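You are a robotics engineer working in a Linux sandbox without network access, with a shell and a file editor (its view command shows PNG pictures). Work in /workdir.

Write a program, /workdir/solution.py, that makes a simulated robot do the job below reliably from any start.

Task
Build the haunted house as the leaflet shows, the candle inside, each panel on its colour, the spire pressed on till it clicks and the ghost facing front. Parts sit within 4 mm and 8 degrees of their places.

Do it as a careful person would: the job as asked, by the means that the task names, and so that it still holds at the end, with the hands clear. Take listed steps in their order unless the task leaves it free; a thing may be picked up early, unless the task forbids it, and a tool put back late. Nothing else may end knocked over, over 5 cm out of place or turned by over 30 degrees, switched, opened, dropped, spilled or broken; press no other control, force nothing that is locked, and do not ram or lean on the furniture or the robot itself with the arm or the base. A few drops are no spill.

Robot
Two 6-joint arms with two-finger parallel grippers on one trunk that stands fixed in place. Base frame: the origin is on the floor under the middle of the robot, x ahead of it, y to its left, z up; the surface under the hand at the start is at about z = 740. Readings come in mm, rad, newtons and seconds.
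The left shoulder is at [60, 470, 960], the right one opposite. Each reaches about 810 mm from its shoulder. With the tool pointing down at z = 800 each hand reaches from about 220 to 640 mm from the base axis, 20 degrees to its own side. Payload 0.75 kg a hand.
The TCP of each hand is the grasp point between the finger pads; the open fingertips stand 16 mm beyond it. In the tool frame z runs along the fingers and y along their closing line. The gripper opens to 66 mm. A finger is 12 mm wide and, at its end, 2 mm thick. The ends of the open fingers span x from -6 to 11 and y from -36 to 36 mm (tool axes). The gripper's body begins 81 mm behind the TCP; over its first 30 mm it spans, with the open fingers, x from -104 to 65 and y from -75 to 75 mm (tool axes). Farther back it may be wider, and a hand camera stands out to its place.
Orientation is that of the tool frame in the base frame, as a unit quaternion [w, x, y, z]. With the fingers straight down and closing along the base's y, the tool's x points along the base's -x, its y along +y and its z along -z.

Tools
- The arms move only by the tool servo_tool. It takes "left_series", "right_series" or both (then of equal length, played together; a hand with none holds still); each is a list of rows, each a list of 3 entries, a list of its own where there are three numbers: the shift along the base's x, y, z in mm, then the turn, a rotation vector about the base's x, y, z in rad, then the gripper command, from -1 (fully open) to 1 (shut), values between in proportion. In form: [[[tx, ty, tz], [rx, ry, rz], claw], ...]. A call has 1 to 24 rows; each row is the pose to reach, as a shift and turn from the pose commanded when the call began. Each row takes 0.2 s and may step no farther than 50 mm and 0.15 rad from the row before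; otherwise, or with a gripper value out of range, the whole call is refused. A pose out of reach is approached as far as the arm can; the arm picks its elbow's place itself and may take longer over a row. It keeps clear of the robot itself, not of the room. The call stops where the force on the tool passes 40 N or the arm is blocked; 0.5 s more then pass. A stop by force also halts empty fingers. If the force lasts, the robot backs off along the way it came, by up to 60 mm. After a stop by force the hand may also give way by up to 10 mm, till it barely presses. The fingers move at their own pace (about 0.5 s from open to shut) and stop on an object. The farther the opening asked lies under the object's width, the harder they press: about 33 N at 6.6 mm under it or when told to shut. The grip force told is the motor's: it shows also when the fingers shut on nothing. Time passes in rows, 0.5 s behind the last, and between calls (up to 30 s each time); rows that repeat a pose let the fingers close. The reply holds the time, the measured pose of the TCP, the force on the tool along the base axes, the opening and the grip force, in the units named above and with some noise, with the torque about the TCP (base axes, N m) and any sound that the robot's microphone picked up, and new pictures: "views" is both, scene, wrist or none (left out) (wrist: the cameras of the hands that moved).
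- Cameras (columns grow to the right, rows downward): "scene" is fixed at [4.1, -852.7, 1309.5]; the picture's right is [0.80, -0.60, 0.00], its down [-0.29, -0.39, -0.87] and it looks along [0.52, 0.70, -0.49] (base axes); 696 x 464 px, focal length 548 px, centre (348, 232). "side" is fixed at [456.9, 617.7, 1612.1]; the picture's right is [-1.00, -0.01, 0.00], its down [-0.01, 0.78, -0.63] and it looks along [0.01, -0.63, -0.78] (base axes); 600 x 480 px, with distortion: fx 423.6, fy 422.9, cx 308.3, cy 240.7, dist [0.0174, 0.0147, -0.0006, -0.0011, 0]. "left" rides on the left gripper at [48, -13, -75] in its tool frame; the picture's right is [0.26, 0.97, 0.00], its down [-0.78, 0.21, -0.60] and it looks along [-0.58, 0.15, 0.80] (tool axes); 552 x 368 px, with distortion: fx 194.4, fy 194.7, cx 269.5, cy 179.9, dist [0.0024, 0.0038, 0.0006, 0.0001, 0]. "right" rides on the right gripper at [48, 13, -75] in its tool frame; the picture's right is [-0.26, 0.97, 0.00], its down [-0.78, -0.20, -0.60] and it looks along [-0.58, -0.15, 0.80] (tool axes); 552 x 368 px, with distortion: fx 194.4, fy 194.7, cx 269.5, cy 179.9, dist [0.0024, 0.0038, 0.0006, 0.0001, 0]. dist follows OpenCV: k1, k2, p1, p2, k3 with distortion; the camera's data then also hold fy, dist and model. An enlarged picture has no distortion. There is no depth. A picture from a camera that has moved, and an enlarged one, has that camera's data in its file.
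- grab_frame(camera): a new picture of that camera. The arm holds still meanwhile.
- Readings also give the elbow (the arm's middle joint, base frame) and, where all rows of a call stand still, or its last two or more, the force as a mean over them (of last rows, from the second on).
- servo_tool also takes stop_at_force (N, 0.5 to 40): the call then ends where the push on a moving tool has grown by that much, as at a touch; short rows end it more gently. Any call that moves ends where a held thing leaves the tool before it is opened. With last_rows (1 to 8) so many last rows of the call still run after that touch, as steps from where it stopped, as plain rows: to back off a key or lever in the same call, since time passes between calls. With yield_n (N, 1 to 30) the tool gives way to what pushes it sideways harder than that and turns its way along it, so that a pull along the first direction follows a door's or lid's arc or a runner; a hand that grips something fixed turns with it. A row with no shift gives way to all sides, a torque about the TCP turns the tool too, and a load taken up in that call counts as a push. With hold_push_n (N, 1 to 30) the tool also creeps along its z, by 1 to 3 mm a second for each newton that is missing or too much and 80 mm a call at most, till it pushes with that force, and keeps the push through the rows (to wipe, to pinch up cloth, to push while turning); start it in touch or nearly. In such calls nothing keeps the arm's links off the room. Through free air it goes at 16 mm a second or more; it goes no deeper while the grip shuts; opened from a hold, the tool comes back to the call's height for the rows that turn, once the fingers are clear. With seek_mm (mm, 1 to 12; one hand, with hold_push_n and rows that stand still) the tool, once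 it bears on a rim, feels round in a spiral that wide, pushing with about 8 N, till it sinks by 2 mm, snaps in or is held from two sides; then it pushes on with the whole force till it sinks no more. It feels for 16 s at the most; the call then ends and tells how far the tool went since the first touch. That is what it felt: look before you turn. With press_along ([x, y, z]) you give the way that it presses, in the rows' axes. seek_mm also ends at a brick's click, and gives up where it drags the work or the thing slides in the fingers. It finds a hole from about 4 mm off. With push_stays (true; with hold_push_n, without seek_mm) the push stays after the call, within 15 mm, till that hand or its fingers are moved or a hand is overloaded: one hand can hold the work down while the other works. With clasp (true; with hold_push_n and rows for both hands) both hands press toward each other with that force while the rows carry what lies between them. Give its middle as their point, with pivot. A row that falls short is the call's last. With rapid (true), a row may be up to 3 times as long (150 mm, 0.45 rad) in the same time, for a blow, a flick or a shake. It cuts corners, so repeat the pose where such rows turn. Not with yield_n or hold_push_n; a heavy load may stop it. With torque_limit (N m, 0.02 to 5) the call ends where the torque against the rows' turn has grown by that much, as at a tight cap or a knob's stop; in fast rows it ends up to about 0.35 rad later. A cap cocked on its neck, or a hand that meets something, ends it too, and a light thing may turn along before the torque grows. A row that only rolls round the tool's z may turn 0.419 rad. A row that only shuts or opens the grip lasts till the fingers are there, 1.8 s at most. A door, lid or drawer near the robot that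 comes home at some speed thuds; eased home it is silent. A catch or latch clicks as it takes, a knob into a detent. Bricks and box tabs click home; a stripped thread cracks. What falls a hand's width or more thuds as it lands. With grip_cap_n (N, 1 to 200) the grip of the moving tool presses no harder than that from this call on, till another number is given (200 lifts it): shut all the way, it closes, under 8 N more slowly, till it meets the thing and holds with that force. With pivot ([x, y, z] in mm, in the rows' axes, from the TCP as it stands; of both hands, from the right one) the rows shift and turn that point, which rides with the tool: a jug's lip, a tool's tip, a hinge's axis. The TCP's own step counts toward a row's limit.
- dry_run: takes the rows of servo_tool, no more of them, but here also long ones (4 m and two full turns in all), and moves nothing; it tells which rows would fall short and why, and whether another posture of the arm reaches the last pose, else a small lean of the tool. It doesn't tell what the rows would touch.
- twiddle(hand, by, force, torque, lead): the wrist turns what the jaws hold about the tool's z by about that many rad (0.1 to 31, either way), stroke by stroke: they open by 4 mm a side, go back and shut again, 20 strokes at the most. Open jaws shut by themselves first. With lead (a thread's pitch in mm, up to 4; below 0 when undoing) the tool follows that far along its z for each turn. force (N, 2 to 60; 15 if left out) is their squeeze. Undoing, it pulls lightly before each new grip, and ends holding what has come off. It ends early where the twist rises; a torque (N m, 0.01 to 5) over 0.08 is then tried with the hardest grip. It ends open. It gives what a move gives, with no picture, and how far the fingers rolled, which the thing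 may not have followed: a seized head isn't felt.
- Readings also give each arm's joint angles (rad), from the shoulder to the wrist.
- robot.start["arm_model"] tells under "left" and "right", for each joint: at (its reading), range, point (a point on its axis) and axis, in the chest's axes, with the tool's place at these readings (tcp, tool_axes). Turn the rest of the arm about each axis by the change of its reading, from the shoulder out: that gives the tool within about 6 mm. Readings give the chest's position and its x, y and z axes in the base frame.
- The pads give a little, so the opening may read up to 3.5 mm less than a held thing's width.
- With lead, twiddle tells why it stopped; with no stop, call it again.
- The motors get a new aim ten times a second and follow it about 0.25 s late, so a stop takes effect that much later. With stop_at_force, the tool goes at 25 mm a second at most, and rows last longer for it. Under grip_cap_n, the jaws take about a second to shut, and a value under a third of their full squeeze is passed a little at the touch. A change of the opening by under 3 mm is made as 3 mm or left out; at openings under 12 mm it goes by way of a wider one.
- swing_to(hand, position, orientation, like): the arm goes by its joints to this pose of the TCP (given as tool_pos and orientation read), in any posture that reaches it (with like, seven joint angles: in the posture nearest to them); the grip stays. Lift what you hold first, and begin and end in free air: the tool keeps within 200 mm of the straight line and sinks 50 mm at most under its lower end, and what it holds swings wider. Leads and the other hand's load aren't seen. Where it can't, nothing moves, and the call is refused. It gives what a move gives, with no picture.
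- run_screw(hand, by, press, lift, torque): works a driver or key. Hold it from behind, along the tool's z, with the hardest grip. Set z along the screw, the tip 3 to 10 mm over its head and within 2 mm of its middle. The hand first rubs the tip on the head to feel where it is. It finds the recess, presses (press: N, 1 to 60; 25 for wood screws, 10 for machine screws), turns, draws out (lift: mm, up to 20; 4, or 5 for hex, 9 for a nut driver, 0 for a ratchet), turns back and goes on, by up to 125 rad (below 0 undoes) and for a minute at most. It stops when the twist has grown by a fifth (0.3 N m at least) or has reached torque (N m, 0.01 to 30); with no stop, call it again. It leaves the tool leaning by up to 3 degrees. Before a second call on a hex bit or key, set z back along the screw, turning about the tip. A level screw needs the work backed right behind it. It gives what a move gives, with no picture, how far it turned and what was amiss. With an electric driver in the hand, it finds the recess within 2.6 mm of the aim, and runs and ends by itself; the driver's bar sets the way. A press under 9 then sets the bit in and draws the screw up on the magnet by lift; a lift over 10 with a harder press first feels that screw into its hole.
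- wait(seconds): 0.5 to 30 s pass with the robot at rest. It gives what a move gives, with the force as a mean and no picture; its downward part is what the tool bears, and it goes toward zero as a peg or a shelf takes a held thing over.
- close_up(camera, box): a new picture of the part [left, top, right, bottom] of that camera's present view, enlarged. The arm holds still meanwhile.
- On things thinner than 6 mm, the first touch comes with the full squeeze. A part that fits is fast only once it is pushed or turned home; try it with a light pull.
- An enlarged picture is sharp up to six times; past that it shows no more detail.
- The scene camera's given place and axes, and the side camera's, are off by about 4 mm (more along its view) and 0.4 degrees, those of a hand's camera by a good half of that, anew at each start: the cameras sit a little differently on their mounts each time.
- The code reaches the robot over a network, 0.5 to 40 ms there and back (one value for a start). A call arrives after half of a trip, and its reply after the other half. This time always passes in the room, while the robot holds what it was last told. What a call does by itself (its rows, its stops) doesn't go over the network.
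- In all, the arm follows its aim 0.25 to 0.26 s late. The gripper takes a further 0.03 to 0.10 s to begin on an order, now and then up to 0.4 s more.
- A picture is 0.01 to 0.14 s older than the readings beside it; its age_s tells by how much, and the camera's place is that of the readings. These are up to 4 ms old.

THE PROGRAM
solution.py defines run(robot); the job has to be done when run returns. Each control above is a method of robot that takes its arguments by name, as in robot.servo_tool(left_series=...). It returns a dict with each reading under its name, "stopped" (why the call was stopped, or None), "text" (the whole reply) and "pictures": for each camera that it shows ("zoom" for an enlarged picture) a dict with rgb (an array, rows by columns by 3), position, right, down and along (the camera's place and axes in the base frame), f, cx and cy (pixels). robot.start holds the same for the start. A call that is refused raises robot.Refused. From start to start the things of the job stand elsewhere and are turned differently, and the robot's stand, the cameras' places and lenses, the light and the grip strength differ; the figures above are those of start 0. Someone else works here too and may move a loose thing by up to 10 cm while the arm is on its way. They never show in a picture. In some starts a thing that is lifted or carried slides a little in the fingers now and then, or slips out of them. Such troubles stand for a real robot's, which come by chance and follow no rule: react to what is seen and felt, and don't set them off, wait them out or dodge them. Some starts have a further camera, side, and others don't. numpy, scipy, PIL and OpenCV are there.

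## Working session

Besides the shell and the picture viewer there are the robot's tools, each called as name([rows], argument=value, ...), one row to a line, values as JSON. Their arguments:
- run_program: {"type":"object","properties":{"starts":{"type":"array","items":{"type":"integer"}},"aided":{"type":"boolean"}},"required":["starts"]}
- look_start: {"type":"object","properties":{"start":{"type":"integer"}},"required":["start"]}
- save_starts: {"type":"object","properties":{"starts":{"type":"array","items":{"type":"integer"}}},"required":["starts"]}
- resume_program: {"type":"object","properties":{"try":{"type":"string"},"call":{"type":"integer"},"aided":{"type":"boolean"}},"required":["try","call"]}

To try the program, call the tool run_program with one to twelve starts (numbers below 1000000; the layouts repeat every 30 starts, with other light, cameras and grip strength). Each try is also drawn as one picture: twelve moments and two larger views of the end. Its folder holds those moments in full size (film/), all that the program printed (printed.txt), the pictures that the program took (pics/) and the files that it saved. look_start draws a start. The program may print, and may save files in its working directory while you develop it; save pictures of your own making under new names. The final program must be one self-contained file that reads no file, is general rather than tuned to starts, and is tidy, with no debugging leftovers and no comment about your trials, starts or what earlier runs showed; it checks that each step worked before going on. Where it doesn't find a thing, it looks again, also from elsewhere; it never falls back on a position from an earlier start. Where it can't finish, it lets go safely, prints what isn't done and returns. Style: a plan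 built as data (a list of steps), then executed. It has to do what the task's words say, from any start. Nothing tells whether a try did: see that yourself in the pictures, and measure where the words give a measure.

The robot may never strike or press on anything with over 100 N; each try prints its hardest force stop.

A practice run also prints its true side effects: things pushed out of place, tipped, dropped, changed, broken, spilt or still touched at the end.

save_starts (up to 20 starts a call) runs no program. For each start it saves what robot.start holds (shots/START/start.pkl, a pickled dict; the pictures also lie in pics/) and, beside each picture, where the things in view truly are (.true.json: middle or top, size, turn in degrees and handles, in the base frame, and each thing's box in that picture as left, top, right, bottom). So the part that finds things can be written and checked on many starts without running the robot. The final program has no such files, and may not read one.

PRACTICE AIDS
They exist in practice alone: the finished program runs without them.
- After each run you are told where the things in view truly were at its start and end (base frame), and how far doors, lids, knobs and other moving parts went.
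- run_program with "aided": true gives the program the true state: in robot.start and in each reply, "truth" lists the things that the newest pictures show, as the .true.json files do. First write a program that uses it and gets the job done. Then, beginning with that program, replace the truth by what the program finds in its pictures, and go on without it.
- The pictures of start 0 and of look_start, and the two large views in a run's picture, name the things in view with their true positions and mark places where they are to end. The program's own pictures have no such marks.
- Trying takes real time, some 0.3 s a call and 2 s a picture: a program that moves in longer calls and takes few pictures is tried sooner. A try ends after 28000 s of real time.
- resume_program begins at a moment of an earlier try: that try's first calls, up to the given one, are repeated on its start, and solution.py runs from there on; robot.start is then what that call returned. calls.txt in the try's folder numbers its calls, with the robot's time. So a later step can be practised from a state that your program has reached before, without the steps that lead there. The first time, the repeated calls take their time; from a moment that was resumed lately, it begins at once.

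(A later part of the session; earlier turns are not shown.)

```bash
cd /workdir && cat src/d_see.py src/e_scene.py
```

```text
# ---------------------------------------------------------------- seeing

def camera_pose(picture):
    u, _, v = np.linalg.svd(np.c_[picture['right'], picture['down'], picture['along']])
    return pose(picture['position'], u @ v)


def sample(image, pixels):
    shape = pixels.shape[:-1]
    flat = pixels.reshape(-1, 2).astype(np.float32)
    flat = np.pad(flat, ((0, -len(flat) % 1024), (0, 0))).reshape(-1, 1024, 2)
    values = cv2.remap(image, flat, None, cv2.INTER_LINEAR, borderMode=cv2.BORDER_REPLICATE)
    return values.reshape(flat.shape[0] * 1024, -1)[:int(np.prod(shape))].reshape(*shape, -1)


def thinned(chosen, most):
    """The numbers of the chosen ones; evenly spread where they are too many."""
    numbers = np.flatnonzero(chosen)
    return numbers[np.linspace(0, len(numbers) - 1, min(most, len(numbers))).astype(int)]


def cast(eye, rays, scenery):
    """For each ray the distance to what it meets first, that solid, its owner and its colour."""
    depth = np.where(rays[:, 2] < -0.05, (TABLE_Z - eye[2]) / np.minimum(rays[:, 2], -0.05), 1e4)
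    solids, owners = np.zeros(len(rays), np.int64), np.zeros(len(rays), np.int64)
    colours = np.tile(log_colour(TABLE), (len(rays), 1))
    for owner, T, model in scenery:
        origin, local = (eye - T[:3, 3]) @ T[:3, :3], rays @ T[:3, :3]
        for solid in model.solids if aimed_at(model, origin, local).any() else ():
            near = np.flatnonzero(aimed_at(solid, origin, local))
            if len(near):
                reach, normals = solid.hit(origin, local[near])
                first = reach < depth[near]
                at = near[first]
                depth[at], solids[at], owners[at] = reach[first], id(solid), id(owner)
                colours[at] = np.nan if solid.colour is None else solid.colour + shade(normals[first] @ T[2, :3])[:, None]
    return depth, solids, owners, colours


def aimed_at(body, origin, rays):
    """Which rays pass through the ball round a solid or a model."""
    to_middle = body.middle - origin
    tangent = to_middle @ to_middle - body.radius ** 2
    return rays @ to_middle > (np.sqrt(tangent) if tangent > 0 else -np.inf)


def shade(normal_z):
    return np.log(0.72 + 0.28 * normal_z)


class Picture:
    """An enlarged picture of a hand camera; it holds while that arm stays where it is."""

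    def __init__(self, arm, data):
        self.arm, self.rgb = arm, data['rgb']
        self.f, self.centre = data['f'], np.array([data['cx'], data['cy']]) - 0.5
        self.size = np.array(self.rgb.shape[1::-1])
        self.plain = self.rgb.astype(np.float32)
        self.log = np.log(cv2.GaussianBlur(self.plain, (0, 0), 0.6) + BLACK_LEVEL)
        arm.refine(camera_pose(data) @ inverse(arm.mount), 1e-4)

    @property
    def pose(self):
        return self.arm.pose @ self.arm.eye

    def pixels(self, seen):
        """Where points, given in the camera's frame, lie in the picture."""
        return self.centre + self.f * seen[..., :2] / np.maximum(seen[..., 2:], 1.0)

    def holds(self, pixels, margin=2):
        return ((pixels > margin) & (pixels < self.size - 1 - margin)).all(-1)

    def rays(self, pixels):
        return unit(np.c_[(pixels - self.centre) / self.f, np.ones(len(pixels))])

    def outline(self, parts, T, scenery, spacing=4.0, most=700):
        """Points on the edges that should show of these parts, which are posed in the frame T."""
        view = inverse(self.pose) @ T
        ends, ids = [], []
        for local, model in parts:
            eye = inverse(view @ local)[:3, 3]
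            for solid in model.solids:
                if solid.sharp:
                    facing = np.einsum('ijk,ik->ij', solid.normals, unit(eye - solid.ends[:, 0]))
                    rim = (facing[:, 0] > 0) != (facing[:, 1] > 0)
                    crease = (facing.min(1) > 0.05) & (np.abs(np.diff(solid.normals @ (T @ local)[2, :3])[:, 0]) > 0.8)
                    ends.append(apply(local, solid.ends[rim | crease]))
                    ids += [id(solid)] * len(ends[-1])
        ends, ids = np.concatenate(ends), np.array(ids)
        drawn = np.clip(self.pixels(apply(view, ends)), -self.size, 2 * self.size)
        lengths = np.linalg.norm(drawn[:, 1] - drawn[:, 0], axis=1)
        marks = np.arange(spacing / 2, lengths.sum(), spacing)
        which = np.searchsorted(lengths.cumsum(), marks)
        share = ((lengths.cumsum()[which] - marks) / lengths[which])[:, None]
        edges = Edges(ends[which, 0] * share + ends[which, 1] * (1 - share), unit(ends[which, 1] - ends[which, 0]), ids[which])
        pixels, _, seen = edges.drawn(self, view)
        edges = edges.only(thinned(self.holds(pixels, 4) & (seen[:, 2] > 15), 2 * most))
        if not len(edges):
            return edges
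        pixels, normals, seen = edges.drawn(self, view)
        probes = (pixels + np.array([-0.3, 0.3, -2.0, 2.0])[:, None, None] * normals).reshape(-1, 2)
        scenery = scenery + [(parts, T @ local, model) for local, model in parts]
        met = cast(self.pose[:3, 3], self.rays(probes) @ self.pose[:3, :3].T, scenery)
        depth, solids, owners, colours = (a.reshape(4, len(pixels), *a.shape[1:]) for a in met)
        reach = np.linalg.norm(seen, axis=1)
        in_view = (solids[:2] == edges.solids).any(0) & (depth[:2].min(0) > reach - 3 - reach / self.f * 6)
        in_view &= (depth[2:] > reach - 3 - reach / self.f * 25).all(0) | (owners[2:] == id(parts)).all(0)
        edges.steps = colours[3] - colours[2]
        with np.errstate(invalid='ignore'):
            steady = np.abs(edges.steps - (colours[1] - colours[0])).max(1) < 0.45
            return edges.only(thinned(in_view & steady & (np.linalg.norm(edges.steps, axis=1) > 0.12), most))

    def strength(self, edges, before, after):
        """How well the colour steps from before to after agree with those that the edges should show."""
        expected = edges.steps[:, None]
        step = after - before
        light, expected_light = step.mean(-1), expected.mean(-1)
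        tint = expected - expected_light[..., None]
        tint_size = np.linalg.norm(tint, axis=-1)
        by_tint = (step * tint).sum(-1) / np.maximum(tint_size, 0.08)
        sure = np.clip(np.abs(expected_light) / 0.35 - 0.6, 0, 1)
        by_light = sure * light * np.sign(expected_light) + (1 - sure) * 0.4 * np.abs(light)
        return (2 * by_tint + by_light) / (2 * tint_size + np.abs(expected_light) + 0.15)

    def responses(self, edges, view, reach, stride):
        """The edges' strength at steps along their normals."""
        pixels, normals, _ = edges.drawn(self, view)
        count = int(np.ceil(reach / stride))
        half = max(1, int(round(1.0 / stride)))
        steps = np.arange(-count - half, count + half + 1) * stride
        spots = pixels[:, None] + steps[None, :, None] * normals[:, None]
        along = normals[:, None, ::-1] * [1, -1]
        profile = sum(sample(self.log, spots + k * along) for k in (-1.3, 0, 1.3)) / 3
        response = self.strength(edges, profile[:, :-2 * half], profile[:, 2 * half:])
        return steps[half:-half], response * self.holds(spots[:, half:-half], 1)

    def crossing(self, edges, view, near):
        """Where, close to these offsets along the normals, the colour is halfway between both sides."""
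        pixels, normals, _ = edges.drawn(self, view)
        steps = np.arange(-4, 5) * 0.5
        spots = pixels[:, None] + (near[:, None] + steps)[..., None] * normals[:, None]
        along = normals[:, None, ::-1] * [1, -1]
        profile = sum(sample(self.plain, spots + k * along) for k in (-1.3, 0, 1.3)) / 3
        change = profile[:, -1] - profile[:, 0]
        slope = np.maximum((np.diff(profile, axis=1) * change[:, None]).sum(-1), 0) ** 2 + 1e-9
        return near + (slope * (steps[1:] - 0.25)).sum(1) / slope.sum(1)

    def fit(self, parts, T, cover, scenery):
        """Fits the parts as one body, from pose T with this covariance in that frame."""
        camera = inverse(self.pose)
        edges = self.outline(parts, T, scenery)
        if len(edges) < 12:
            return Fit(T)
        J = edges.gradient(self, camera @ T)
        doubt = np.sqrt(np.einsum('ij,jk,ik->i', J, cover, J))
        reach = float(np.clip(3 * np.percentile(doubt, 80), 4, 90))
        x, prior = self.vote(edges, camera @ T, cover, reach), np.linalg.inv(cover + 1e-10 * np.eye(6))
        for turn, width in enumerate([min(max(reach / 4, 3), 10), min(max(reach / 8, 2.5), 5), 2.5, 2, 2]):
            if turn in (0, 3) and np.abs(J @ x).max() > 1.5:
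                edges = self.outline(parts, T @ from_twist(x), scenery)
                if len(edges) < 12:
                    return Fit(T)
            view = camera @ T @ from_twist(x)
            J = edges.gradient(self, view)
            steps, response = self.responses(edges, view, width + 1, 0.5)
            peaks = (response[:, 1:-1] >= response[:, :-2]) & (response[:, 1:-1] > response[:, 2:])
            rating = np.minimum(response[:, 1:-1], 0.7) * peaks * np.exp(-0.5 * (steps[1:-1] / width) ** 2)
            best = rating.argmax(1)
            power = (response[:, 1:-1] * peaks)[np.arange(len(edges)), best]
            offsets, sure = self.crossing(edges, view, steps[best + 1]), np.clip(power / 0.15 - 0.6, 0, 1)
            step = np.zeros(6)
            for _ in range(4):
                miss = offsets - J @ step
                weights = sure / (1 + (miss / (0.45 * width)) ** 2) ** 2
                information = (J.T * weights) @ J / EDGE_NOISE ** 2
                step = np.linalg.solve(information + prior, (J.T * weights) @ offsets / EDGE_NOISE ** 2 - prior @ x)
            x = to_twist(from_twist(x) @ from_twist(step))
        good = (sure > 0.4) & (np.abs(miss) < 1.3)
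        measured = x + np.linalg.lstsq(information, prior @ x, rcond=1e-9)[0]
        return Fit(T @ from_twist(x), measured, information, good.mean(), int(good.sum()), float(x @ prior @ x), edges, good)

    def vote(self, edges, view, cover, reach):
        """The twist, among those that the covariance allows, that lays most edges on the picture's."""
        J = edges.gradient(self, view)
        few = thinned(np.ones(len(edges)), 220)
        stride = max(1.0, reach / 30)
        steps, response = self.responses(edges.only(few), view, reach * 1.3, stride)
        response = np.clip(response, -0.15, 0.45).astype(np.float32)
        values, vectors = np.linalg.eigh(cover)
        root = vectors * np.sqrt(np.maximum(values, 0))
        lever = J[few] @ root
        random = np.random.default_rng(1)
        guesses = np.zeros((1, 6))
        for blur, size in ((reach / 8, 1.2), (reach / 14, 0.45), (reach / 28, 0.2), (0, 0.07)):
            table = cv2.dilate(response, np.ones((1, 2 * int(blur / stride) + 1), np.uint8))
            trials = np.r_[guesses, np.repeat(guesses, 2400 // len(guesses), 0) + size * random.normal(size=(2400, 6))]
            at = np.rint((trials @ lever.T - steps[0]) / stride).astype(int).clip(0, len(steps) - 1)
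            scores = table[np.arange(len(few)), at].mean(1) - 0.002 * (trials ** 2).sum(1)
            guesses = trials[np.argsort(-scores)[:24]]
        return root @ guesses[0]


EDGE_NOISE = 1.5


@dataclass
class Edges:
    points: np.ndarray
    directions: np.ndarray
    solids: np.ndarray
    steps: np.ndarray = None    # the change of colour across each one

    def __len__(self):
        return len(self.points)

    def only(self, which):
        return Edges(*(None if a is None else a[which] for a in vars(self).values()))

    def drawn(self, picture, view):
        """Their pixels, their normals in the picture and their places in the camera's frame."""
        seen = apply(view, self.points)
        pixels = picture.pixels(seen)
        along = unit(picture.pixels(seen + 0.1 * self.directions @ view[:3, :3].T) - pixels)
        return pixels, along[:, ::-1] * [-1, 1], seen

    def gradient(self, picture, view):
        """How a twist of the thing moves each edge along its normal, in pixels."""
        _, normals, seen = self.drawn(picture, view)
        g = picture.f / seen[:, 2:] * np.c_[normals, -(normals * seen[:, :2]).sum(1) / seen[:, 2]] @ view[:3, :3]
        return np.c_[g, np.cross(self.points, g)]


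@dataclass
class Fit:
    pose: np.ndarray
    twist: np.ndarray = None
    information: np.ndarray = None
    share: float = 0.0
    count: int = 0
    surprise: float = 0.0
    edges: Edges = None
    good: np.ndarray = None

    @property
    def sound(self):
        return self.share >= 0.55 and self.count >= 20


# ---------------------------------------------------------------- the scene

class Space:
    """Obstacles: some posed models, a floor, the robot's trunk and the leaflet leaning back behind the things."""

    def __init__(self, posed, floor=TABLE_Z, back=np.inf):
        self.points = np.concatenate([np.zeros((0, 3))] + [apply(T, model.cloud) for T, model in posed]).T
        self.broad = [(inverse(T), solid) for T, model in posed for solid in model.solids if solid.radius > 60]
        self.floor, self.back = floor, back

    def clearance(self, body, enough=15.0):
        """How far these posed models keep from the obstacles; at most enough."""
        least = enough
        for T, model in body:
            corners = apply(T, model.corners)
            low, high = corners.min(0), corners.max(0)
            least = min(least, low[2] - self.floor, self.back - (corners @ [1, 0, -0.3]).max() - 0.3 * TABLE_Z)
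            if model is not FOREARM:
                least = min(least, low[0] - TRUNK_X)
            near = ((self.points > low[:, None] - least) & (self.points < high[:, None] + least)).all(0)
            if near.any():
                near = T[:3, :3].T @ (self.points[:, near] - T[:3, 3:])
                for solid in model.solids:
                    close = (np.abs(near - solid.middle[:, None]) < solid.half[:, None] + least).all(0)
                    if close.any():
                        least = min(least, solid.distance(near[:, close].T).min())
                for view, solid in self.broad:
                    least = min(least, solid.distance(apply(view, corners)).min())
            if least < 0:
                break
        return least


TRUNK_X = 110.0
TABLE_X, TABLE_Y = (230, 720), (-680, 680)
FIT_NOISE = spread(0.15, 0.15, 0.06, 0.06)
IN_RACK = spread(0.7, 0.4, 1.5, 2)


class Scene:
    """The arms and the things, and looking at them."""

    def __init__(self, robot):
        self.robot, self.belief = robot, Belief()
        self.arms = [Arm(robot, self.belief, side) for side in ('left', 'right')]
        self.things = {name: Thing(self.belief, name, model) for name, model in kit().items()}
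        self.floor, self.front, self.back = TABLE_Z + 145, TABLE_X[0], np.inf
        for rack, parts in RACKED.items():
            for name, place in parts.items():
                self.things[name].put(self.things[rack], pose(place), IN_RACK)

    def other(self, arm):
        return self.arms[arm is self.arms[0]]

    def present(self, but=()):
        return [thing for thing in self.things.values() if thing.found and thing not in but]

    def family(self, thing):
        """The thing and all that rides on it."""
        children = [child for child in self.things.values() if child.placed and child.holder is thing]
        return [thing] + [member for child in children for member in self.family(child)]

    def parts(self, thing):
        """The models of a thing's family, posed in its frame."""
        frame = inverse(thing.pose)
        return [(frame @ member.pose, member.model) for member in self.family(thing)]

    def space(self, but=(), more=()):
        """The obstacles that stand still."""
        standing = [(thing.pose, thing.model) for thing in self.present(but) if thing.holder not in self.arms]
        return Space(standing + list(more), self.floor, self.back)

    def scenery(self, viewer, but=()):
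        other = self.other(viewer)
        return ([(thing, thing.pose, thing.model) for thing in self.present(but)] + [(other, *limb) for limb in other.body(other.q)]
                + [(viewer, viewer.pose, fingers_model(round(viewer.opening)))])

    def picture(self, arm, points=None):
        """A picture of this hand's camera, enlarged on these points up to some three pixels a millimetre."""
        lens = arm.lens
        size = np.array(lens['rgb'].shape[1::-1])
        low, high = np.zeros(2), size
        if points is not None:
            seen = apply(inverse(arm.pose @ arm.eye), points)
            pixels = np.clip([lens['cx'], lens['cy']] + lens['f'] * seen[:, :2] / np.maximum(seen[:, 2:], 5), 0, size)
            least = max(1 / 6, lens['f'] / max(seen[:, 2].mean(), 5) / 3)
            extent = size * min(max(((np.ptp(pixels, axis=0) + 16) / size).max(), least), 1)
            low = np.clip((pixels.min(0) + pixels.max(0) - extent) / 2, 0, size - extent)
            high = low + extent
        box = [int(round(v)) for v in (*low, *high)]
        return Picture(arm, self.robot.close_up(camera=arm.side, box=box)['pictures']['zoom'])

    def relation(self, picture, thing):
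        """How the filter's errors move the thing against the camera, in its own frame."""
        return adjoint(inverse(thing.pose)) @ (thing.jacobian() - picture.arm.jacobian(of_camera=True))

    def fit(self, picture, thing):
        """Fits a thing with all that rides on it, within what is believed."""
        H = self.relation(picture, thing)
        cover = H @ self.belief.cover @ H.T + np.diag(4 * FIT_NOISE ** 2)
        return picture.fit(self.parts(thing), thing.pose, cover, self.scenery(picture.arm, self.family(thing)))

    def take(self, picture, thing, fit):
        """Takes a fit into the filter. A model's size is a little off, which tells most along the view."""
        points = fit.edges.points[fit.good]
        middle, size = points.mean(0), max(4 * points.std(0).max(), 10)
        ray = middle - (inverse(thing.pose) @ picture.pose)[:3, 3]
        noise = np.diag(FIT_NOISE ** 2 + np.r_[0, 0, 0, [(0.4 / size) ** 2] * 3])
        noise[:3, :3] += np.outer(ray, ray) * (0.3 / size) ** 2
        shift = adjoint(pose(middle))
        self.belief.correct(self.relation(picture, thing), fit.twist, fit.information, shift @ noise @ shift.T)

    def measure(self, picture, thing):
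        """Fits a thing in a picture and, if it fits where it is believed to be, takes the result in."""
        fit = self.fit(picture, thing)
        if fit.sound and fit.surprise < 30:
            self.take(picture, thing, fit)
            return True
        return False
```

```bash
cd /workdir && cat src/f_move.py src/g_find.py
```

```text
# ---------------------------------------------------------------- getting about

LEVERS = np.array([560.0, 560.0, 460.0, 330.0, 330.0, 330.0])


def joint_line(start, goal, step):
    count = int(norm((goal - start) * LEVERS) / step) + 1
    return list(np.linspace(start, goal, count + 1)[1:])


@functools.lru_cache(None)
def views():
    """Ways to look at a point: each line of sight, and the tool's axes for a dozen ways to hold the camera on it."""
    angles = np.array(list(itertools.product(range(0, 360, 15), (10, 22, 35, 48, 62, 76)))) * DEG
    sights = np.array([tool_axes(heading, np.pi / 2 - slope) for heading, slope in angles])
    holds = np.array([rot_z(roll) @ rot_y(pitch) @ rot_x(aside)
                      for roll in (-0.7, 0, 0.7) for pitch, aside in ((0.08, 0), (0.26, 0), (0.17, -0.45), (0.17, 0.45))])
    return sights[:, :, 2], sights[:, None] @ holds


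class Mover:
    """Takes the arms through free air, and finds places to look from."""

    def __init__(self, scene):
        self.scene = scene
        self.random = np.random.default_rng(2)

    def laden(self, arm, q):
        """The arm's posed models, with what it holds."""
        body = arm.body(q)
        return body + [(body[0][0] @ arm.held.local, arm.held.model)] if arm.held else body

    def space_for(self, arm, more=()):
        other = self.scene.other(arm)
        return self.scene.space(more=self.laden(other, other.q) + list(more))

    def way(self, arm, goal, margin=22.0):
        """Readings that lead to the goal without touching anything, or None."""
        space, ends = self.space_for(arm), (arm.q, goal)
        room = [space.clearance(self.laden(arm, q), margin) for q in ends]
        if room[1] < 1:
            return None

        @functools.lru_cache(None)
        def free(a, b):
            for q in joint_line(np.array(a), np.array(b), 20)[::-1]:
                needed = min([margin] + [r - 1 + 0.2 * max(norm((q - end) * LEVERS) - 20, 0) for r, end in zip(room, ends)])
                if space.clearance(self.laden(arm, q), needed) < needed:
                    return False
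            return True

        def lifted(q, height):
            return q + np.array([0, -1, 0.35, 0, 0.4 * np.cos(q[3]), 0]) * height

        routes = [[lifted(arm.q, a), lifted(goal, b)] for a, b in itertools.product((0, 0.12, 0.25, 0.45), repeat=2)]
        for scatter in np.linspace(0.08, 0.35, 60):
            routes.append([lifted(q, self.random.uniform(0, 2 * scatter)) + scatter * self.random.normal(size=6) for q in ends])
        routes = [[arm.q, *(arm.chain.within(q) for q in route), goal] for route in routes]
        for route in sorted(routes, key=lambda route: np.linalg.norm(np.diff(route, axis=0) * LEVERS, axis=1).sum()):
            legs = [(a, b) for a, b in zip(route, route[1:]) if norm(b - a) > 1e-4]
            if all(free(tuple(a), tuple(b)) for a, b in legs):
                return [q for a, b in legs for q in joint_line(a, b, 42)]
        return None

    def travel(self, arm, goal, alone=False):
        """Goes to these readings; the other arm makes way if it has to and may."""
        for _ in range(3):
            path = self.way(arm, goal)
            if path is None and not alone:
                self.park(self.scene.other(arm))
                path = self.way(arm, goal)
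            if path is None:
                raise Trouble(f'the {arm.side} arm finds no free way')
            if not path or arm.follow(path):
                if not arm.in_step:
                    arm.get_in_step()
                return
        raise Trouble(f'the {arm.side} arm was stopped on its way')

    def park(self, arm):
        home = pose((330, arm.flank * 430, 1080), tool_axes(0, 0.15))
        self.travel(arm, arm.posture(home), alone=True)

    def make_way(self, arm, postures):
        """Parks the other arm if it is near this arm's coming postures."""
        other = self.scene.other(arm)
        space = Space(self.laden(other, other.q))
        if any(space.clearance(arm.body(q), 60) < 60 for q in postures):
            self.park(other)

    def vantage(self, arm, points, distance, slope=40, across=None, unlike=(), obstacles=(), through=()):
        """Readings from which the hand's camera sees these points well, or None.

        It prefers to look down by the slope (degrees), square to the direction across, from postures unlike the given
        ones. It keeps clear of further obstacles, and the things named in through do not count as hiding the points.
        """
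        sights, axes = views()
        reaches = distance * np.array([0.7, 1.0, 1.35, 1.8])
        eyes = points.mean(0) - sights[:, None] * reaches[:, None]
        poses = np.tile(np.eye(4), (*eyes.shape[:2], axes.shape[1], 1, 1))
        poses[..., :3, :3] = axes[:, None]
        poses[..., :3, 3] = eyes[:, :, None] - (axes @ arm.eye[:3, 3])[:, None]
        q = arm.chain.angles(poses)
        cost = 0.6 * arm.strain(poses) + 1.5 * np.abs(np.log(reaches / distance))[:, None]
        cost += ((np.arcsin(-sights[:, 2]) / DEG - slope) / 30)[:, None, None] ** 2
        cost += np.linalg.norm((q - arm.q) * LEVERS, axis=-1) / 2500
        if across is not None:
            cost += 2 * (sights @ unit(across))[:, None, None] ** 2
        for posture in unlike:
            cost += 3 * np.exp(-((q - posture) ** 2 @ [6, 6, 3, 1, 1.5, 1]))
        open_ = np.isfinite(cost)
        cameras = poses[open_] @ arm.eye
        seen = (points - cameras[:, None, :3, 3]) @ cameras[:, :3, :3]
        u, v = (seen[..., :2] / np.maximum(seen[..., 2:], 1)).transpose(2, 0, 1)
        cost[open_] += 4 * ((np.abs(u) > 1.3) | (v < -0.85) | (v > -0.2)).mean(1)
        space = self.space_for(arm, obstacles)
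        scenery = [entry for entry in self.scene.scenery(arm, through) if entry[0] is not arm]
        scenery += [(None, T, model) for T, model in obstacles]
        traced = set()
        for _ in range(400):
            best = np.unravel_index(cost.argmin(), cost.shape)
            if not np.isfinite(cost[best]):
                return None
            if best[:2] in traced:
                posture = arm.posture(poses[best])
                if space.clearance(self.laden(arm, posture), 35) >= 35:
                    return posture
                cost[best] = np.inf
            else:
                traced.add(best[:2])
                rays = points - eyes[best[:2]]
                cost[best[:2]] += 6 * (cast(eyes[best[:2]], unit(rays), scenery)[0] < np.linalg.norm(rays, axis=1) - 4).mean()
        return None

    def watch(self, arm, points, distance, **wishes):
        """Goes to a vantage; False if there is none to be reached."""
        posture = self.vantage(arm, points, distance, **wishes)
        if posture is None or self.way(arm, posture) is None:
            return False
        self.travel(arm, posture, alone=True)
        return True


# ---------------------------------------------------------------- finding

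def light_and_tint(colours):
    light = colours.mean(-1)
    return light, colours - light[..., None]


class Template:
    """How some parts, taken as one body, look from all round: spots on them with their colours, and a halo."""

    INNER, HALO = 90, 36
    WAYS = np.array([tool_axes(2.39996 * k, np.arccos(1 - (k + 0.5) / 60)) for k in range(120)])

    def __init__(self, parts):
        self.parts, self.model = parts, parts[0][1]
        corners = np.concatenate([apply(T, model.corners) for T, model in parts])
        self.middle = (corners.min(0) + corners.max(0)) / 2
        self.radius = np.linalg.norm(corners - self.middle, axis=1).max()
        solids = [solid for _, model in parts for solid in model.solids]
        self.colours, numbers = np.unique([solid.colour for solid in solids], axis=0, return_inverse=True)
        self.numbers = dict(zip(map(id, solids), numbers.ravel()))

    @functools.lru_cache(None)
    def seen_along(self, way):
        axes, random = self.WAYS[way], np.random.default_rng(0)
        rim = 6 + 0.1 * self.radius
        ticks, pitch = np.linspace(-1, 1, 48, retstep=True)
        plane = np.stack(np.meshgrid(ticks, ticks), -1).reshape(-1, 2) @ axes[:, :2].T * (self.radius + 1.5 * rim)
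        eye, aloft = -500 * axes[:, 2], pose(5000 * UP - self.middle)
        rays = unit(plane - eye)
        depth, solids, _, _ = cast(eye + 5000 * UP, rays, [(None, aloft @ T, model) for T, model in self.parts])
        hits = np.flatnonzero(solids)
        numbers = np.array([self.numbers[solid] for solid in solids[hits]])
        chosen = np.resize(np.argsort(random.exponential(size=len(hits)) * np.sqrt(np.bincount(numbers)[numbers])), self.INNER)
        away = cv2.distanceTransform((solids == 0).reshape(48, 48).astype(np.uint8), cv2.DIST_L2, 3).ravel()
        halo = np.argsort(np.abs(away * pitch * (self.radius + 1.5 * rim) - rim) + 3 * random.random(len(away)))[:self.HALO]
        return self.middle + np.r_[eye + (rays * depth[:, None])[hits[chosen]], plane[halo]], numbers[chosen]

    def spots(self, views):
        """For each view of the body its spots, then its halo, and the numbers of the spots' colours."""
        sights = np.einsum('ni,nij->nj', views[:, :3, :3] @ self.middle + views[:, :3, 3], views[:, :3, :3])
        ways, which = np.unique((sights @ self.WAYS[:, :, 2].T).argmax(1), return_inverse=True)
        return [np.array(column)[which] for column in zip(*map(self.seen_along, ways))]


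class Palette:
    """A picture's colours, balanced on the table, for searching things in it."""

    def __init__(self, picture, camera, scenery):
        self.picture, self.camera, self.maps = picture, camera, {}
        width, height = picture.size
        grid = np.stack(np.meshgrid(np.arange(1.5, width + 2, 4), np.arange(1.5, height + 2, 4)), -1)
        rays = picture.rays(grid.reshape(-1, 2)) @ camera[:3, :3].T
        depth, solids, _, _ = cast(camera[:3, 3], rays, scenery)
        spots = camera[:3, 3] + rays * depth[:, None]
        self.depth = cv2.erode(np.where(solids, depth, 1e4).reshape(grid.shape[:2]), np.ones((2, 2)))
        colours = cv2.GaussianBlur(picture.log, (0, 0), 0.8) - log_colour(TABLE).astype(np.float32)
        bare = (solids == 0) & (spots[:, 0] > 260) & (spots[:, 0] < 640) & (np.abs(spots[:, 1]) < 560)
        light, tint = light_and_tint(sample(cv2.blur(colours, (3, 3)), grid).reshape(-1, 3)[thinned(bare, 900)])
        if len(light) > 100:
            likely = (light > np.percentile(light, 85) - 0.35) * np.exp(-(tint ** 2).sum(1) / 0.15 ** 2)
            kin = (np.linalg.norm(tint[:, None] - tint, axis=-1) < 0.02) * likely
            table = kin[kin.sum(1).argmax()] > 0
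            picture.arm.balance = np.median(light[table]) + np.median(tint[table], axis=0)
        light, self.tint = light_and_tint(colours - picture.arm.balance.astype(np.float32))
        off_tint = (self.tint ** 2).sum(-1)
        table = np.exp(-0.5 * (off_tint / 0.025 ** 2 + (light / 0.3) ** 2))
        self.light = light - cv2.GaussianBlur(light * table, (0, 0), 22) / (cv2.GaussianBlur(table, (0, 0), 22) + 0.005)
        self.no_table = 1 - np.exp(-0.5 * (off_tint / 0.04 ** 2 + (self.light / np.where(self.light > 0, 0.11, 0.4)) ** 2))

    def likeness(self, colour):
        """For each pixel, from 0 to 1, how well it shows this colour."""
        if tuple(colour) not in self.maps:
            light, tint = light_and_tint(colour - log_colour(TABLE))
            off_tint = ((self.tint - tint) ** 2).sum(-1) / (0.045 + 0.25 * norm(tint)) ** 2
            off_light = ((self.light - light) / np.where(self.light > light, 0.3, 0.55)) ** 2
            self.maps[tuple(colour)] = (np.exp(-0.5 * (off_tint + off_light)) * self.no_table).astype(np.float32)
        return self.maps[tuple(colour)]

    def lookup(self, seen):
        """The rows and columns of points in the camera's frame, and how far behind them the known things lie."""
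        pixels = np.rint(self.picture.pixels(seen.astype(np.float32)))
        inside = self.picture.holds(pixels, 0)
        columns, rows = np.moveaxis((pixels * inside[..., None]).astype(int), -1, 0)
        return rows, columns, inside * self.depth[rows // 4, columns // 4] - np.linalg.norm(seen, axis=-1)

    def scores(self, template, poses):
        """How well the template's colours show at each pose, and end at its outline."""
        views = inverse(self.camera) @ poses
        points, numbers = template.spots(views)
        rows, columns, behind = self.lookup(points @ views[:, :3, :3].transpose(0, 2, 1) + views[:, None, :3, 3])
        maps, n = np.array([self.likeness(colour) for colour in template.colours]), template.INNER
        inner = ((behind[:, :n] > -8) * (maps[numbers, rows[:, :n], columns[:, :n]] - 0.15)).mean(1)
        halo = behind[:, n:] > 3000
        outer = ((halo * np.maximum(maps.max(0), 0.6 * self.no_table)[rows[:, n:], columns[:, n:]]).sum(1) + 1) / (halo.sum(1) + 2)
        return inner - outer * min(1.0, 45 / template.radius)

    def sightings(self, template, level=TABLE_Z, near=None, most=3):
        """The likeliest poses of a thing that rests at this level, anywhere or near a point, with their scores."""
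        model = template.model
        step, random = max(5.0, model.radius / 9), np.random.default_rng(3)
        places = np.stack(np.meshgrid(np.arange(*TABLE_X, step), np.arange(*TABLE_Y, step), [level]), -1).reshape(-1, 3)
        if near is not None:
            places = places[np.linalg.norm(places[:, :2] - near[:2], axis=1) < 170]
        likeness = cv2.GaussianBlur(np.max([self.likeness(colour) for colour in template.colours], axis=0), (0, 0), 3)
        trials = []
        for lean, rest in zip(model.leans, model.rests):
            rows, columns, behind = self.lookup(apply(inverse(self.camera), places + apply(rest, model.middle)))
            chosen = places[thinned((behind > -8) * likeness[rows, columns] > 0.12, 1500)]
            turns = 1 if lean else model.turns
            for yaw in np.arange(0, 360 / turns, 18) if turns else [0]:
                trials.append(flat_poses(chosen, np.full(len(chosen), yaw * DEG)) @ rest)
        trials = np.concatenate(trials)
        if not len(trials):
            return []
        scores = np.concatenate([self.scores(template, trials[k:k + 2000]) for k in range(0, len(trials), 2000)])
        found = []
        while len(found) < 2 * most and scores.max() > -0.15:
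            T = trials[scores.argmax()]
            apart = np.linalg.norm(trials[:, :3, 3] - T[:3, 3], axis=1) / model.radius
            scores[apart + np.linalg.norm(trials[:, :3, :3] - T[:3, :3], axis=(1, 2)) / 2 < 0.9] = -1
            for size in (0.7, 0.4, 0.2, 0.1):
                noise = random.normal(size=(80, 3)) * size * (np.arange(80) > 0)[:, None]
                middle = apply(T, model.middle)
                nearby = flat_poses(middle + noise * [step, step, 0], noise[:, 2] * 15 * DEG) @ pose(-middle) @ T
                rated = self.scores(template, nearby)
                T = nearby[rated.argmax()]
            found.append((rated.max(), T))
        return sorted(found, key=lambda entry: -entry[0])[:most]


def patch(middle, length, width):
    return np.array([(middle[0] + i * length, middle[1] + j * width, BOARD_Z) for i in (-1, 0, 1) for j in (-1, 0, 1)])


def landmarks(thing, T=None):
    """Some points of a thing, for judging how well it shows."""
    model = thing.model
    points = model.cloud[thinned(model.cloud[:, 2] >= min(0, model.high[2]) - 0.5, 24)]
    return apply(thing.pose if T is None else T, points)


class Finder:
    """Calibrates the arms on the base, and finds things and finds them again."""

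    OVERVIEWS = [(400, 370), (560, 360), (380, 130), (580, 140), (470, 520), (320, 400)]

    def __init__(self, scene, mover):
        self.scene, self.mover = scene, mover
        self.overviews, self.postures = [], {arm: [] for arm in scene.arms}

    def survey(self):
        scene = self.scene
        for arm in scene.arms:
            arm.get_in_step()
        for arm in scene.arms:
            self.mover.park(scene.other(arm))
            self.calibrate(arm)
            for x, y in self.OVERVIEWS[:3]:
                self.overview(arm, (x, y * arm.flank))
        for thing in scene.things.values():
            if not thing.found and thing.holder is None:
                self.search(thing)
        corners = np.concatenate([apply(thing.pose, thing.model.corners) for thing in scene.present()])
        scene.floor, scene.front, scene.back = TABLE_Z, corners[:, 0].min(), corners[:, 0].max() + 10
        self.overviews = []

    def calibrate(self, arm):
        """Looks at the base from six unlike postures, which tells how the joints truly stand."""
        base, seen = self.scene.things['base'], 0
        for distance, slope in [(480, 60), (330, 45), (330, 65), (380, 35), (300, 50), (330, 50)] * 2:
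            points = landmarks(base) if base.found else patch((460, 0), 150, 150)
            if seen < 6 and self.look_from_elsewhere(arm, points, distance, slope=slope, through=[base]):
                picture = self.scene.picture(arm, points + 0.3 * (points - points.mean(0)) if seen else None)
                seen += base.found and self.scene.measure(picture, base) or self.identify(picture, base)
        if seen < 4:
            raise Trouble(f'the {arm.side} camera does not find the base')

    def look_from_elsewhere(self, arm, points, distance, **wishes):
        there = self.mover.watch(arm, points, distance, unlike=self.postures[arm][-8:], **wishes)
        self.postures[arm].append(arm.q)
        return there

    def overview(self, arm, middle):
        points = patch(middle, 150, 220)
        if self.look_from_elsewhere(arm, points, 470, slope=60, through=self.scene.present()):
            picture = self.scene.picture(arm, points)
            hands = [entry for entry in self.scene.scenery(arm) if entry[0] in self.scene.arms]
            self.overviews.append((picture, picture.pose, hands))

    def viewer(self, point):
        """The empty hand that is best placed to look at a point."""
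        return max(self.scene.arms, key=lambda arm: arm.flank * point[1] - 1000 * bool(arm.held))

    def sightings(self, palette, thing, near=None, most=3):
        """Where a thing may be by its colours: its scores, holders and poses."""
        scene, family = self.scene, self.scene.family(thing)
        template, space = Template(scene.parts(thing)), Space([(t.pose, t.model) for t in scene.present(family)], 0)
        found = [(score, None, T) for score, T in palette.sightings(template, near=near, most=most + 2)
                 if space.clearance([(T, thing.model)], 0) > -7]
        rack = scene.things['post rack']
        if thing.name == 'ghost' and rack.found:
            T = rack.pose @ pose(SPARE_HOLE)
            found.append((palette.scores(template, T[None])[0] + 0.25, rack, T))
        return sorted((entry for entry in found if entry[0] > -0.05), key=lambda entry: -entry[0])[:most]

    def identify(self, picture, thing, near=None):
        """Finds a thing in a picture by its colours and then by its outline; True if it is there."""
        scene = self.scene
        palette = Palette(picture, picture.pose, scene.scenery(picture.arm, scene.family(thing)))
        before, fits = (thing.holder, thing.local, thing.placed), []
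        for score, holder, T in self.sightings(palette, thing, near):
            local = T if holder is None else inverse(holder.pose) @ T
            thing.put(holder, local, spread(6, 0.5, 1, 7))
            fit = scene.fit(picture, thing)
            if fit.sound and fit.share > 0.62 and fit.surprise < 30:
                fits.append((fit.share + 0.5 * score, holder, local, fit))
        if not fits:
            thing.put(*before[:2], spread(2, 0.5, 1, 2))
            thing.placed = before[2]
            return False
        _, holder, local, fit = max(fits, key=lambda entry: entry[0])
        thing.put(holder, local, IN_RACK * 2 if holder else spread(60, 0.3, 0.2 + 2 * (local[2, 2] < 0.99), 30))
        scene.take(picture, thing, fit)
        self.measure(picture, thing)
        return True

    def search(self, thing, near=None):
        """Follows up the likeliest sightings in the overviews with a close look, and takes more of them when they run out."""
        scene, tried, hints, read = self.scene, [], [], 0
        thing.placed = False
        flanks = (1, -1) if near is None or near[1] > 0 else (-1, 1)
        places = [(x, y * flank) for x, y in self.OVERVIEWS[3:] + self.OVERVIEWS[:3] for flank in flanks]
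        places = places if near is None else [near] * 3 + sorted(places, key=lambda place: norm(near[:2] - place))[:6]
        while True:
            for picture, camera, hands in self.overviews[read:]:
                known = [(other, other.pose, other.model) for other in scene.present()]
                hints += self.sightings(Palette(picture, camera, hands + known), thing)
            read = len(self.overviews)
            hints = [hint for hint in hints if sum(norm(hint[2][:3, 3] - spot) < 45 for spot in tried) < 1 + (hint[0] > 0.3)]
            if hints and len(tried) < 4 + read:
                T = max(hints, key=lambda hint: hint[0])[2]
                tried.append(T[:3, 3])
                arm, points = self.viewer(T[:3, 3]), landmarks(thing, T)
                if self.look_from_elsewhere(arm, points, 200 + thing.model.radius, slope=45):
                    around = apply(T, thing.model.middle) + np.r_[np.eye(3), -np.eye(3)] * (thing.model.radius + 40)
                    if self.identify(scene.picture(arm, around), thing, T[:3, 3]):
                        return True
            elif places:
                place = places.pop(0)
                self.overview(self.viewer(place), place)
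            else:
                return False

    def measure(self, picture, thing):
        """Measures a thing, and looks for the ghost's face while that is not known."""
        if not self.scene.measure(picture, thing):
            return False
        if thing.name == 'ghost' and not thing.model.turns:
            self.find_face(picture, thing)
        return True

    def find_face(self, picture, ghost):
        """Tries the ghost's turns for one at which dark eyes and mouth show with white above and below."""
        yaws = np.arange(0, 360, 3) * DEG
        poses = ghost.pose @ flat_poses(np.zeros((len(yaws), 3)), yaws)
        spots = np.array([[apply(T, FACE + height * UP) for height in (0, -5, 5)] for T in poses])
        rays = spots - picture.pose[:3, 3]
        depth = cast(picture.pose[:3, 3], unit(rays).reshape(-1, 3), self.scene.scenery(picture.arm, [ghost]))[0]
        pixels = picture.pixels(apply(inverse(picture.pose), spots))
        shown = ((depth.reshape(rays.shape[:-1]) > np.linalg.norm(rays, axis=-1)) & picture.holds(pixels)).all(1)
        shown &= np.einsum('nij,kj,nki->nk', poses[:, :3, :3], unit(FACE * [1, 1, 0]), unit(rays[:, 0])) < -0.35
        light = sample(cv2.GaussianBlur(picture.log, (0, 0), 1.2), pixels).mean(-1)
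        dark = np.clip(light[:, 1:].min(1) - light[:, 0], 0, 1.5)
        best = (shown * (dark - 0.35)).sum(1).argmax()
        if (dark[best][shown[best]] > 0.45).sum() >= max(2, shown[best].sum()):
            ghost.model = ghost_model(True)
            ghost.put(ghost.holder, ghost.local @ flat_pose(0, 0, 0, yaws[best]), spread(1, 0.5, 1, 1))
            self.scene.belief.loosen(ghost.span, np.diag(spread(0, 0, 0, 4) ** 2))
            self.scene.measure(picture, ghost)
```

```bash
cd /workdir && for f in core hooks dbg fake lay mont t16; do echo "#### $f"; cat dev/$f.py; done; echo; cat solution.py; ls runs | tail -20
```

```text
#### core
import glob,os
for _f in sorted(glob.glob('/workdir/src/[a-z]_*.py')):
    exec(compile(open(_f).read(),_f,'exec'))
#### hooks
"development logging: wraps the classes in the namespace g"
import time,pickle,os,cv2,numpy as np
def install(g,truth=None):
    t0=time.time(); log=open('log.txt','w'); st=dict(n=0,pic=None,im=None); os.makedirs('fit',exist_ok=True)
    np.set_printoptions(precision=1,suppress=True,linewidth=200)
    def L(*a): print('%4d'%(time.time()-t0),*a,file=log,flush=True)
    g['L']=L; Scene,Arm,gap,inverse=g['Scene'],g['Arm'],g['gap'],g['inverse']
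    def wrap(cls,name,after=None,before=None):
        f=getattr(cls,name)
        def w(self,*a,**k):
            if before: before(self,*a,**k)
            r=f(self,*a,**k)
            if after: after(r,self,*a,**k)
            return r
        setattr(cls,name,w)
    def pic(p,sc,arm,points=None):
        st['n']+=1; p.n=st['n']; p.im=cv2.resize(p.rgb[:,:,::-1],None,fx=1.5,fy=1.5,interpolation=cv2.INTER_CUBIC); cv2.imwrite('fit/%03d.jpg'%p.n,p.im)
        pickle.dump(dict(rgb=cv2.imencode('.png',p.rgb)[1],f=p.f,centre=p.centre,T=p.pose,side=arm.side,hands={a.side:(a.pose,a.opening,a.q) for a in sc.arms},things={t.name:t.pose for t in sc.present()}),open('fit/%03d.pkl'%p.n,'wb'))
    wrap(Scene,'picture',pic)
    def fit(f,sc,p,t):
        L('  p%d %s %s sh %.2f n %d su %.0f'%(p.n,p.arm.side[0],t.name,f.share,f.count,f.surprise),gap(t.pose,f.pose)*[1,1,1,57,57,57])
        if f.edges is not None:
            u,_,_=f.edges.drawn(p,inverse(p.pose)@f.pose)
            for q,ok in zip((u+.5)*1.5-.5,f.good): cv2.circle(p.im,(int(q[0]*16),int(q[1]*16)),14,(0,255,0) if ok else (0,0,255),-1,cv2.LINE_AA,4)
        cv2.putText(p.im,'%d %s %s %.2f'%(p.n,p.arm.side[0],t.name,f.share),(4,20+20*getattr(p,'k',0)),0,.7,(255,0,255),2); p.k=getattr(p,'k',0)+1
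        cv2.imwrite('fit/%03d.jpg'%p.n,p.im)
    wrap(Scene,'fit',fit)
    def moved(r,a,reply):
        a.calls=getattr(a,'calls',0)+1
        if a.stopped: L('  STOP',a.side,a.stopped)
        for line in reply['text'].split('\n'):
            if 'sound' in line.lower() or 'click' in line.lower() or 'thud' in line.lower(): L('  SOUND',line[:200])
    wrap(Arm,'moved',moved)
    return wrap,L
#### dbg
from core import *
import pickle,time
np.set_printoptions(precision=2,suppress=True,linewidth=200)
def draw(pic,fits,k=2):
    im=cv2.resize(pic.rgb[:,:,::-1],None,fx=k,fy=k,interpolation=cv2.INTER_CUBIC)
    for f in fits:
        if f.edges is None: continue
        u,_,_=f.edges.drawn(pic,inverse(pic.pose)@f.pose)
        for p,g in zip((u+.5)*k-.5,f.good): cv2.circle(im,(int(p[0]*16),int(p[1]*16)),7*k,(0,255,0) if g else (0,0,255),-1,cv2.LINE_AA,4)
    return im
def wire(im,pic,T,solids,col=(255,255,0),k=2,allv=False):
    view=inverse(pic.pose)@T; eye=inverse(view)[:3,3]
    for s in solids:
        fc=np.einsum('ijk,ik->ij',s.normals,unit(eye-s.ends[:,0]))
        m=((fc[:,0]>0)!=(fc[:,1]>0))|((fc.min(1)>0)&((s.normals[:,0]*s.normals[:,1]).sum(1)<0.8))
        for a,b in apply(view,s.ends[m]):
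            if a[2]<3 and b[2]<3: continue
            if a[2]<3: a=b+(a-b)*(b[2]-3)/(b[2]-a[2])
            if b[2]<3: b=a+(b-a)*(a[2]-3)/(a[2]-b[2])
            u=np.clip((pic.pixels(np.array([a,b]))+.5)*k-.5,-3e4,3e4)
            cv2.line(im,tuple((u[0]*16).astype(int)),tuple((u[1]*16).astype(int)),col,1,cv2.LINE_AA,4)
    return im
class Still:
    "a saved picture with a fixed pose"
    def __new__(cls,d):
        p=Picture.__new__(StillPic); p.rgb=d['rgb']; p.f=d['f']; p.centre=d['centre']; p.size=np.array(p.rgb.shape[1::-1])
        p.plain=p.rgb.astype(np.float32); p.log=np.log(cv2.GaussianBlur(p.plain,(0,0),.6)+BLACK_LEVEL); p.T=d['T']; p.d=d; return p
class StillPic(Picture):
    @property
    def pose(self): return self.T
def keep(sc,pic,name,**more):
    return dict(name=name,rgb=pic.rgb,f=pic.f,centre=pic.centre,T=pic.pose,side=pic.arm.side,hands={a.side:(a.pose,a.opening) for a in sc.arms},q=pic.arm.q,**more)
def truth(robot,name,k=0):
    return [t for t in robot.start['truth'] if name in t['name']][k]
def saved(run,n):
    import types
    d=pickle.load(open(glob.glob(f'/workdir/runs/{run}/fit/{n:03d}.pkl')[0],'rb')); d['rgb']=cv2.imdecode(d['rgb'],1); p=Still(d); p.arm=types.SimpleNamespace(balance=np.zeros(3))
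    p.hands=[(None,T,fingers_model(round(o)) if h==d['side'] else hand_model(round(o))) for h,(T,o,q) in d['hands'].items()]
    return p
#### fake
from dbg import *
class Fake:
    "perfect arms, blank pictures"
    class Refused(Exception): pass
    def __init__(s,n):
        s.start=pickle.load(open(f'/workdir/shots/{n}/start.pkl','rb')); s.r={k:v for k,v in s.start.items() if k.startswith(('left','right'))}; s.calls=0; s.rows=0
    def bind(s,sc): s.sc=sc; s.cmd={a.side:a.command for a in sc.arms}
    def reply(s,side,claw=None):
        a=[a for a in s.sc.arms if a.side==side][0]; q=a.chain.angles(s.cmd[side]); T=a.chain.forward(q)
        s.r.update({side+'_joint angles':np.insert(q,2,0),side+'_tool_pos':T[:3,3],side+'_orientation':np.roll(Rotation.from_matrix(T[:3,:3]).as_quat(),1)})
        if claw is not None: s.r[side+'_opening']=33*(1-claw)
        s.calls+=1
        return dict(s.r,stopped=None,text='')
    def swing_to(s,hand,position,orientation,like):
        s.cmd[hand]=pose(position,Rotation.from_quat(np.roll(orientation,-1)).as_matrix()); return s.reply(hand)
    def servo_tool(s,left_series=None,right_series=None,**k):
        side='left' if left_series else 'right'; rows=left_series or right_series; p,r,c=rows[-1]; T=s.cmd[side]; s.rows+=len(rows)
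        s.cmd[side]=pose(T[:3,3]+p,rotation(r)@T[:3,:3]); return s.reply(side,c)
Arm.band=lambda self,q: np.zeros((2,6))
#### lay
import json,glob
import numpy as np
from core import *
def truths(s):
    out={}
    for f in glob.glob(f'/workdir/shots/{s%30}/pics/*.true.json'):
        d=json.load(open(f)); d=d['things'] if isinstance(d,dict) else d
        for t in d: out[(t['name'],tuple(t['centre']))]=t
    return list(out.values())
def named(s,n): return sorted([t for t in truths(s) if n in t['name']],key=lambda t:(t['centre'][0] if 'fence' in n else -t['centre'][1]))
def true_poses(s):
    "name -> pose, from the saved truth (no pumpkin)"
    P={}; fp=lambda t,z:flat_pose(*t['centre'][:2],z,t['yaw']*DEG)
    P['base']=fp(named(s,'base')[0],770)
    ps=named(s,'post'); P['post rack']=flat_pose(*np.mean([t['centre'] for t in ps],0)[:2],760,ps[0]['yaw']*DEG)
    for k,t in enumerate(ps): P[f'post {k+1}']=fp(t,760)
    P['spire']=P['post rack']@pose((-56,-68,0))
    fs=named(s,'fence'); P['fence 1'],P['fence 2']=fp(fs[0],760),fp(fs[1],760); P['panel rack']=P['fence 2']@pose((-62,0,0))
    for n,c,y in(('bat','purple',-72),('web','green',-24),('door','orange',24),('cat','yellow',72)): P[c+' panel']=P['panel rack']@pose((-62,y,-14))
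    P['tree']=fp(named(s,'tree')[0],760); P['roof']=fp(named(s,'roof')[0],740); P['ceiling']=fp(named(s,'ceiling')[0],740); P['candle']=fp(named(s,'candle')[0],740)
    g=named(s,'ghost')[0]
    if g['centre'][2]>760: P['ghost']=fp(g,g['centre'][2]-21)
    return P
#### mont
import sys,cv2,numpy as np
def mont(files,out,cols=3,w=None):
    ims=[cv2.imread(f) if isinstance(f,str) else f for f in files]
    if w: ims=[cv2.resize(i,(w,int(i.shape[0]*w/i.shape[1])),interpolation=cv2.INTER_AREA if w<i.shape[1] else cv2.INTER_CUBIC) for i in ims]
    H=max(i.shape[0] for i in ims);W=max(i.shape[1] for i in ims)
    rows=(len(ims)+cols-1)//cols
    o=np.zeros((rows*H,cols*W,3),np.uint8)
    for k,i in enumerate(ims):
        o[k//cols*H:k//cols*H+i.shape[0],k%cols*W:k%cols*W+i.shape[1]]=i
        if isinstance(files[k],str): cv2.putText(o,files[k][-30:],(k%cols*W+3,k//cols*H+14),0,0.45,(0,0,255),1)
    cv2.imwrite(out,o)
if __name__=='__main__':
    mont(sys.argv[4:],sys.argv[1],int(sys.argv[2]),int(sys.argv[3]) or None)
#### t16
from fake import *
for n in range(6):
    rb=Fake(n); t0=time.time(); sc=Scene(rb); rb.bind(sc); mv=Mover(sc)
    from lay import *
    b=named(n,'base')[0]; base=sc.things['base']
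    base.put(None,flat_pose(*b['centre'][:2],770,b['yaw']*DEG),spread(0.3,0.01,0.001,0.3))
    for a in sc.arms: a.get_in_step(); a.fingers(20)
    pts=apply(base.pose,[(x,y,0) for x in(-130,0,130) for y in(-100,0,100)])
    for a in sc.arms:
        mv.park(sc.other(a)); old=[]
        for k,(d,sl) in enumerate([(430,60),(330,45),(330,65),(380,35),(300,50),(330,50)]):
            ok=mv.watch(a,pts,d,slope=sl,unlike=old); old.append(a.q)
            if n==0 or not ok: print(ok,a.q,(a.pose@a.eye)[:3,3])
        s=np.sign(a.chain.shoulder[1]); old=[]
        for k,(c,h) in enumerate([((470,330*s),190),((420,0),170),((520,400*s),190),((400,280*s),170)]):
            p=np.array([(c[0]+x*h,c[1]+y*h*1.3,760) for x in(-1,0,1) for y in(-1,0,1)])
            ok=mv.watch(a,p,430,slope=55,unlike=old); old.append(a.q)
            if n==0 or not ok: print(' ',ok,a.q,(a.pose@a.eye)[:3,3])
    print(n,time.time()-t0,rb.calls,rb.rows)

import sys,time; sys.path.insert(0,'/workdir/dev')
import core,hooks
from dbg import *
from lay import *
def run(robot):
    wrap,L=hooks.install(vars(core))
    sc=Scene(robot); mv=Mover(sc); fi=Finder(sc,mv); t0=time.time()
    wrap(Finder,'search',lambda r,f,t,near=None:L('search',t.name,r))
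    fi.survey()
    print(round(time.time()-t0),'s;','; '.join('%s %s %d'%(t.name,apply(t.pose,t.model.middle).round().astype(int),yaw_of(t.pose)/DEG) if t.found else t.name+' MISSING' for t in sc.things.values() if t.holder is None or t.name=='ghost'),sc.things['ghost'].model.turns)
    pickle.dump({t.name:(t.pose,t.holder and t.holder.name,t.model.turns) for t in sc.present()},open('things.pkl','wb'))
004_start0
005_start0
006_start0
007_start0
008_start0
009_start0
010_start0
011_start0
012_start0
013_start1
013_start10
013_start20
013_start26
013_start29
013_start4
013_start6
013_start7
014_start1
014_start20
014_start6
```

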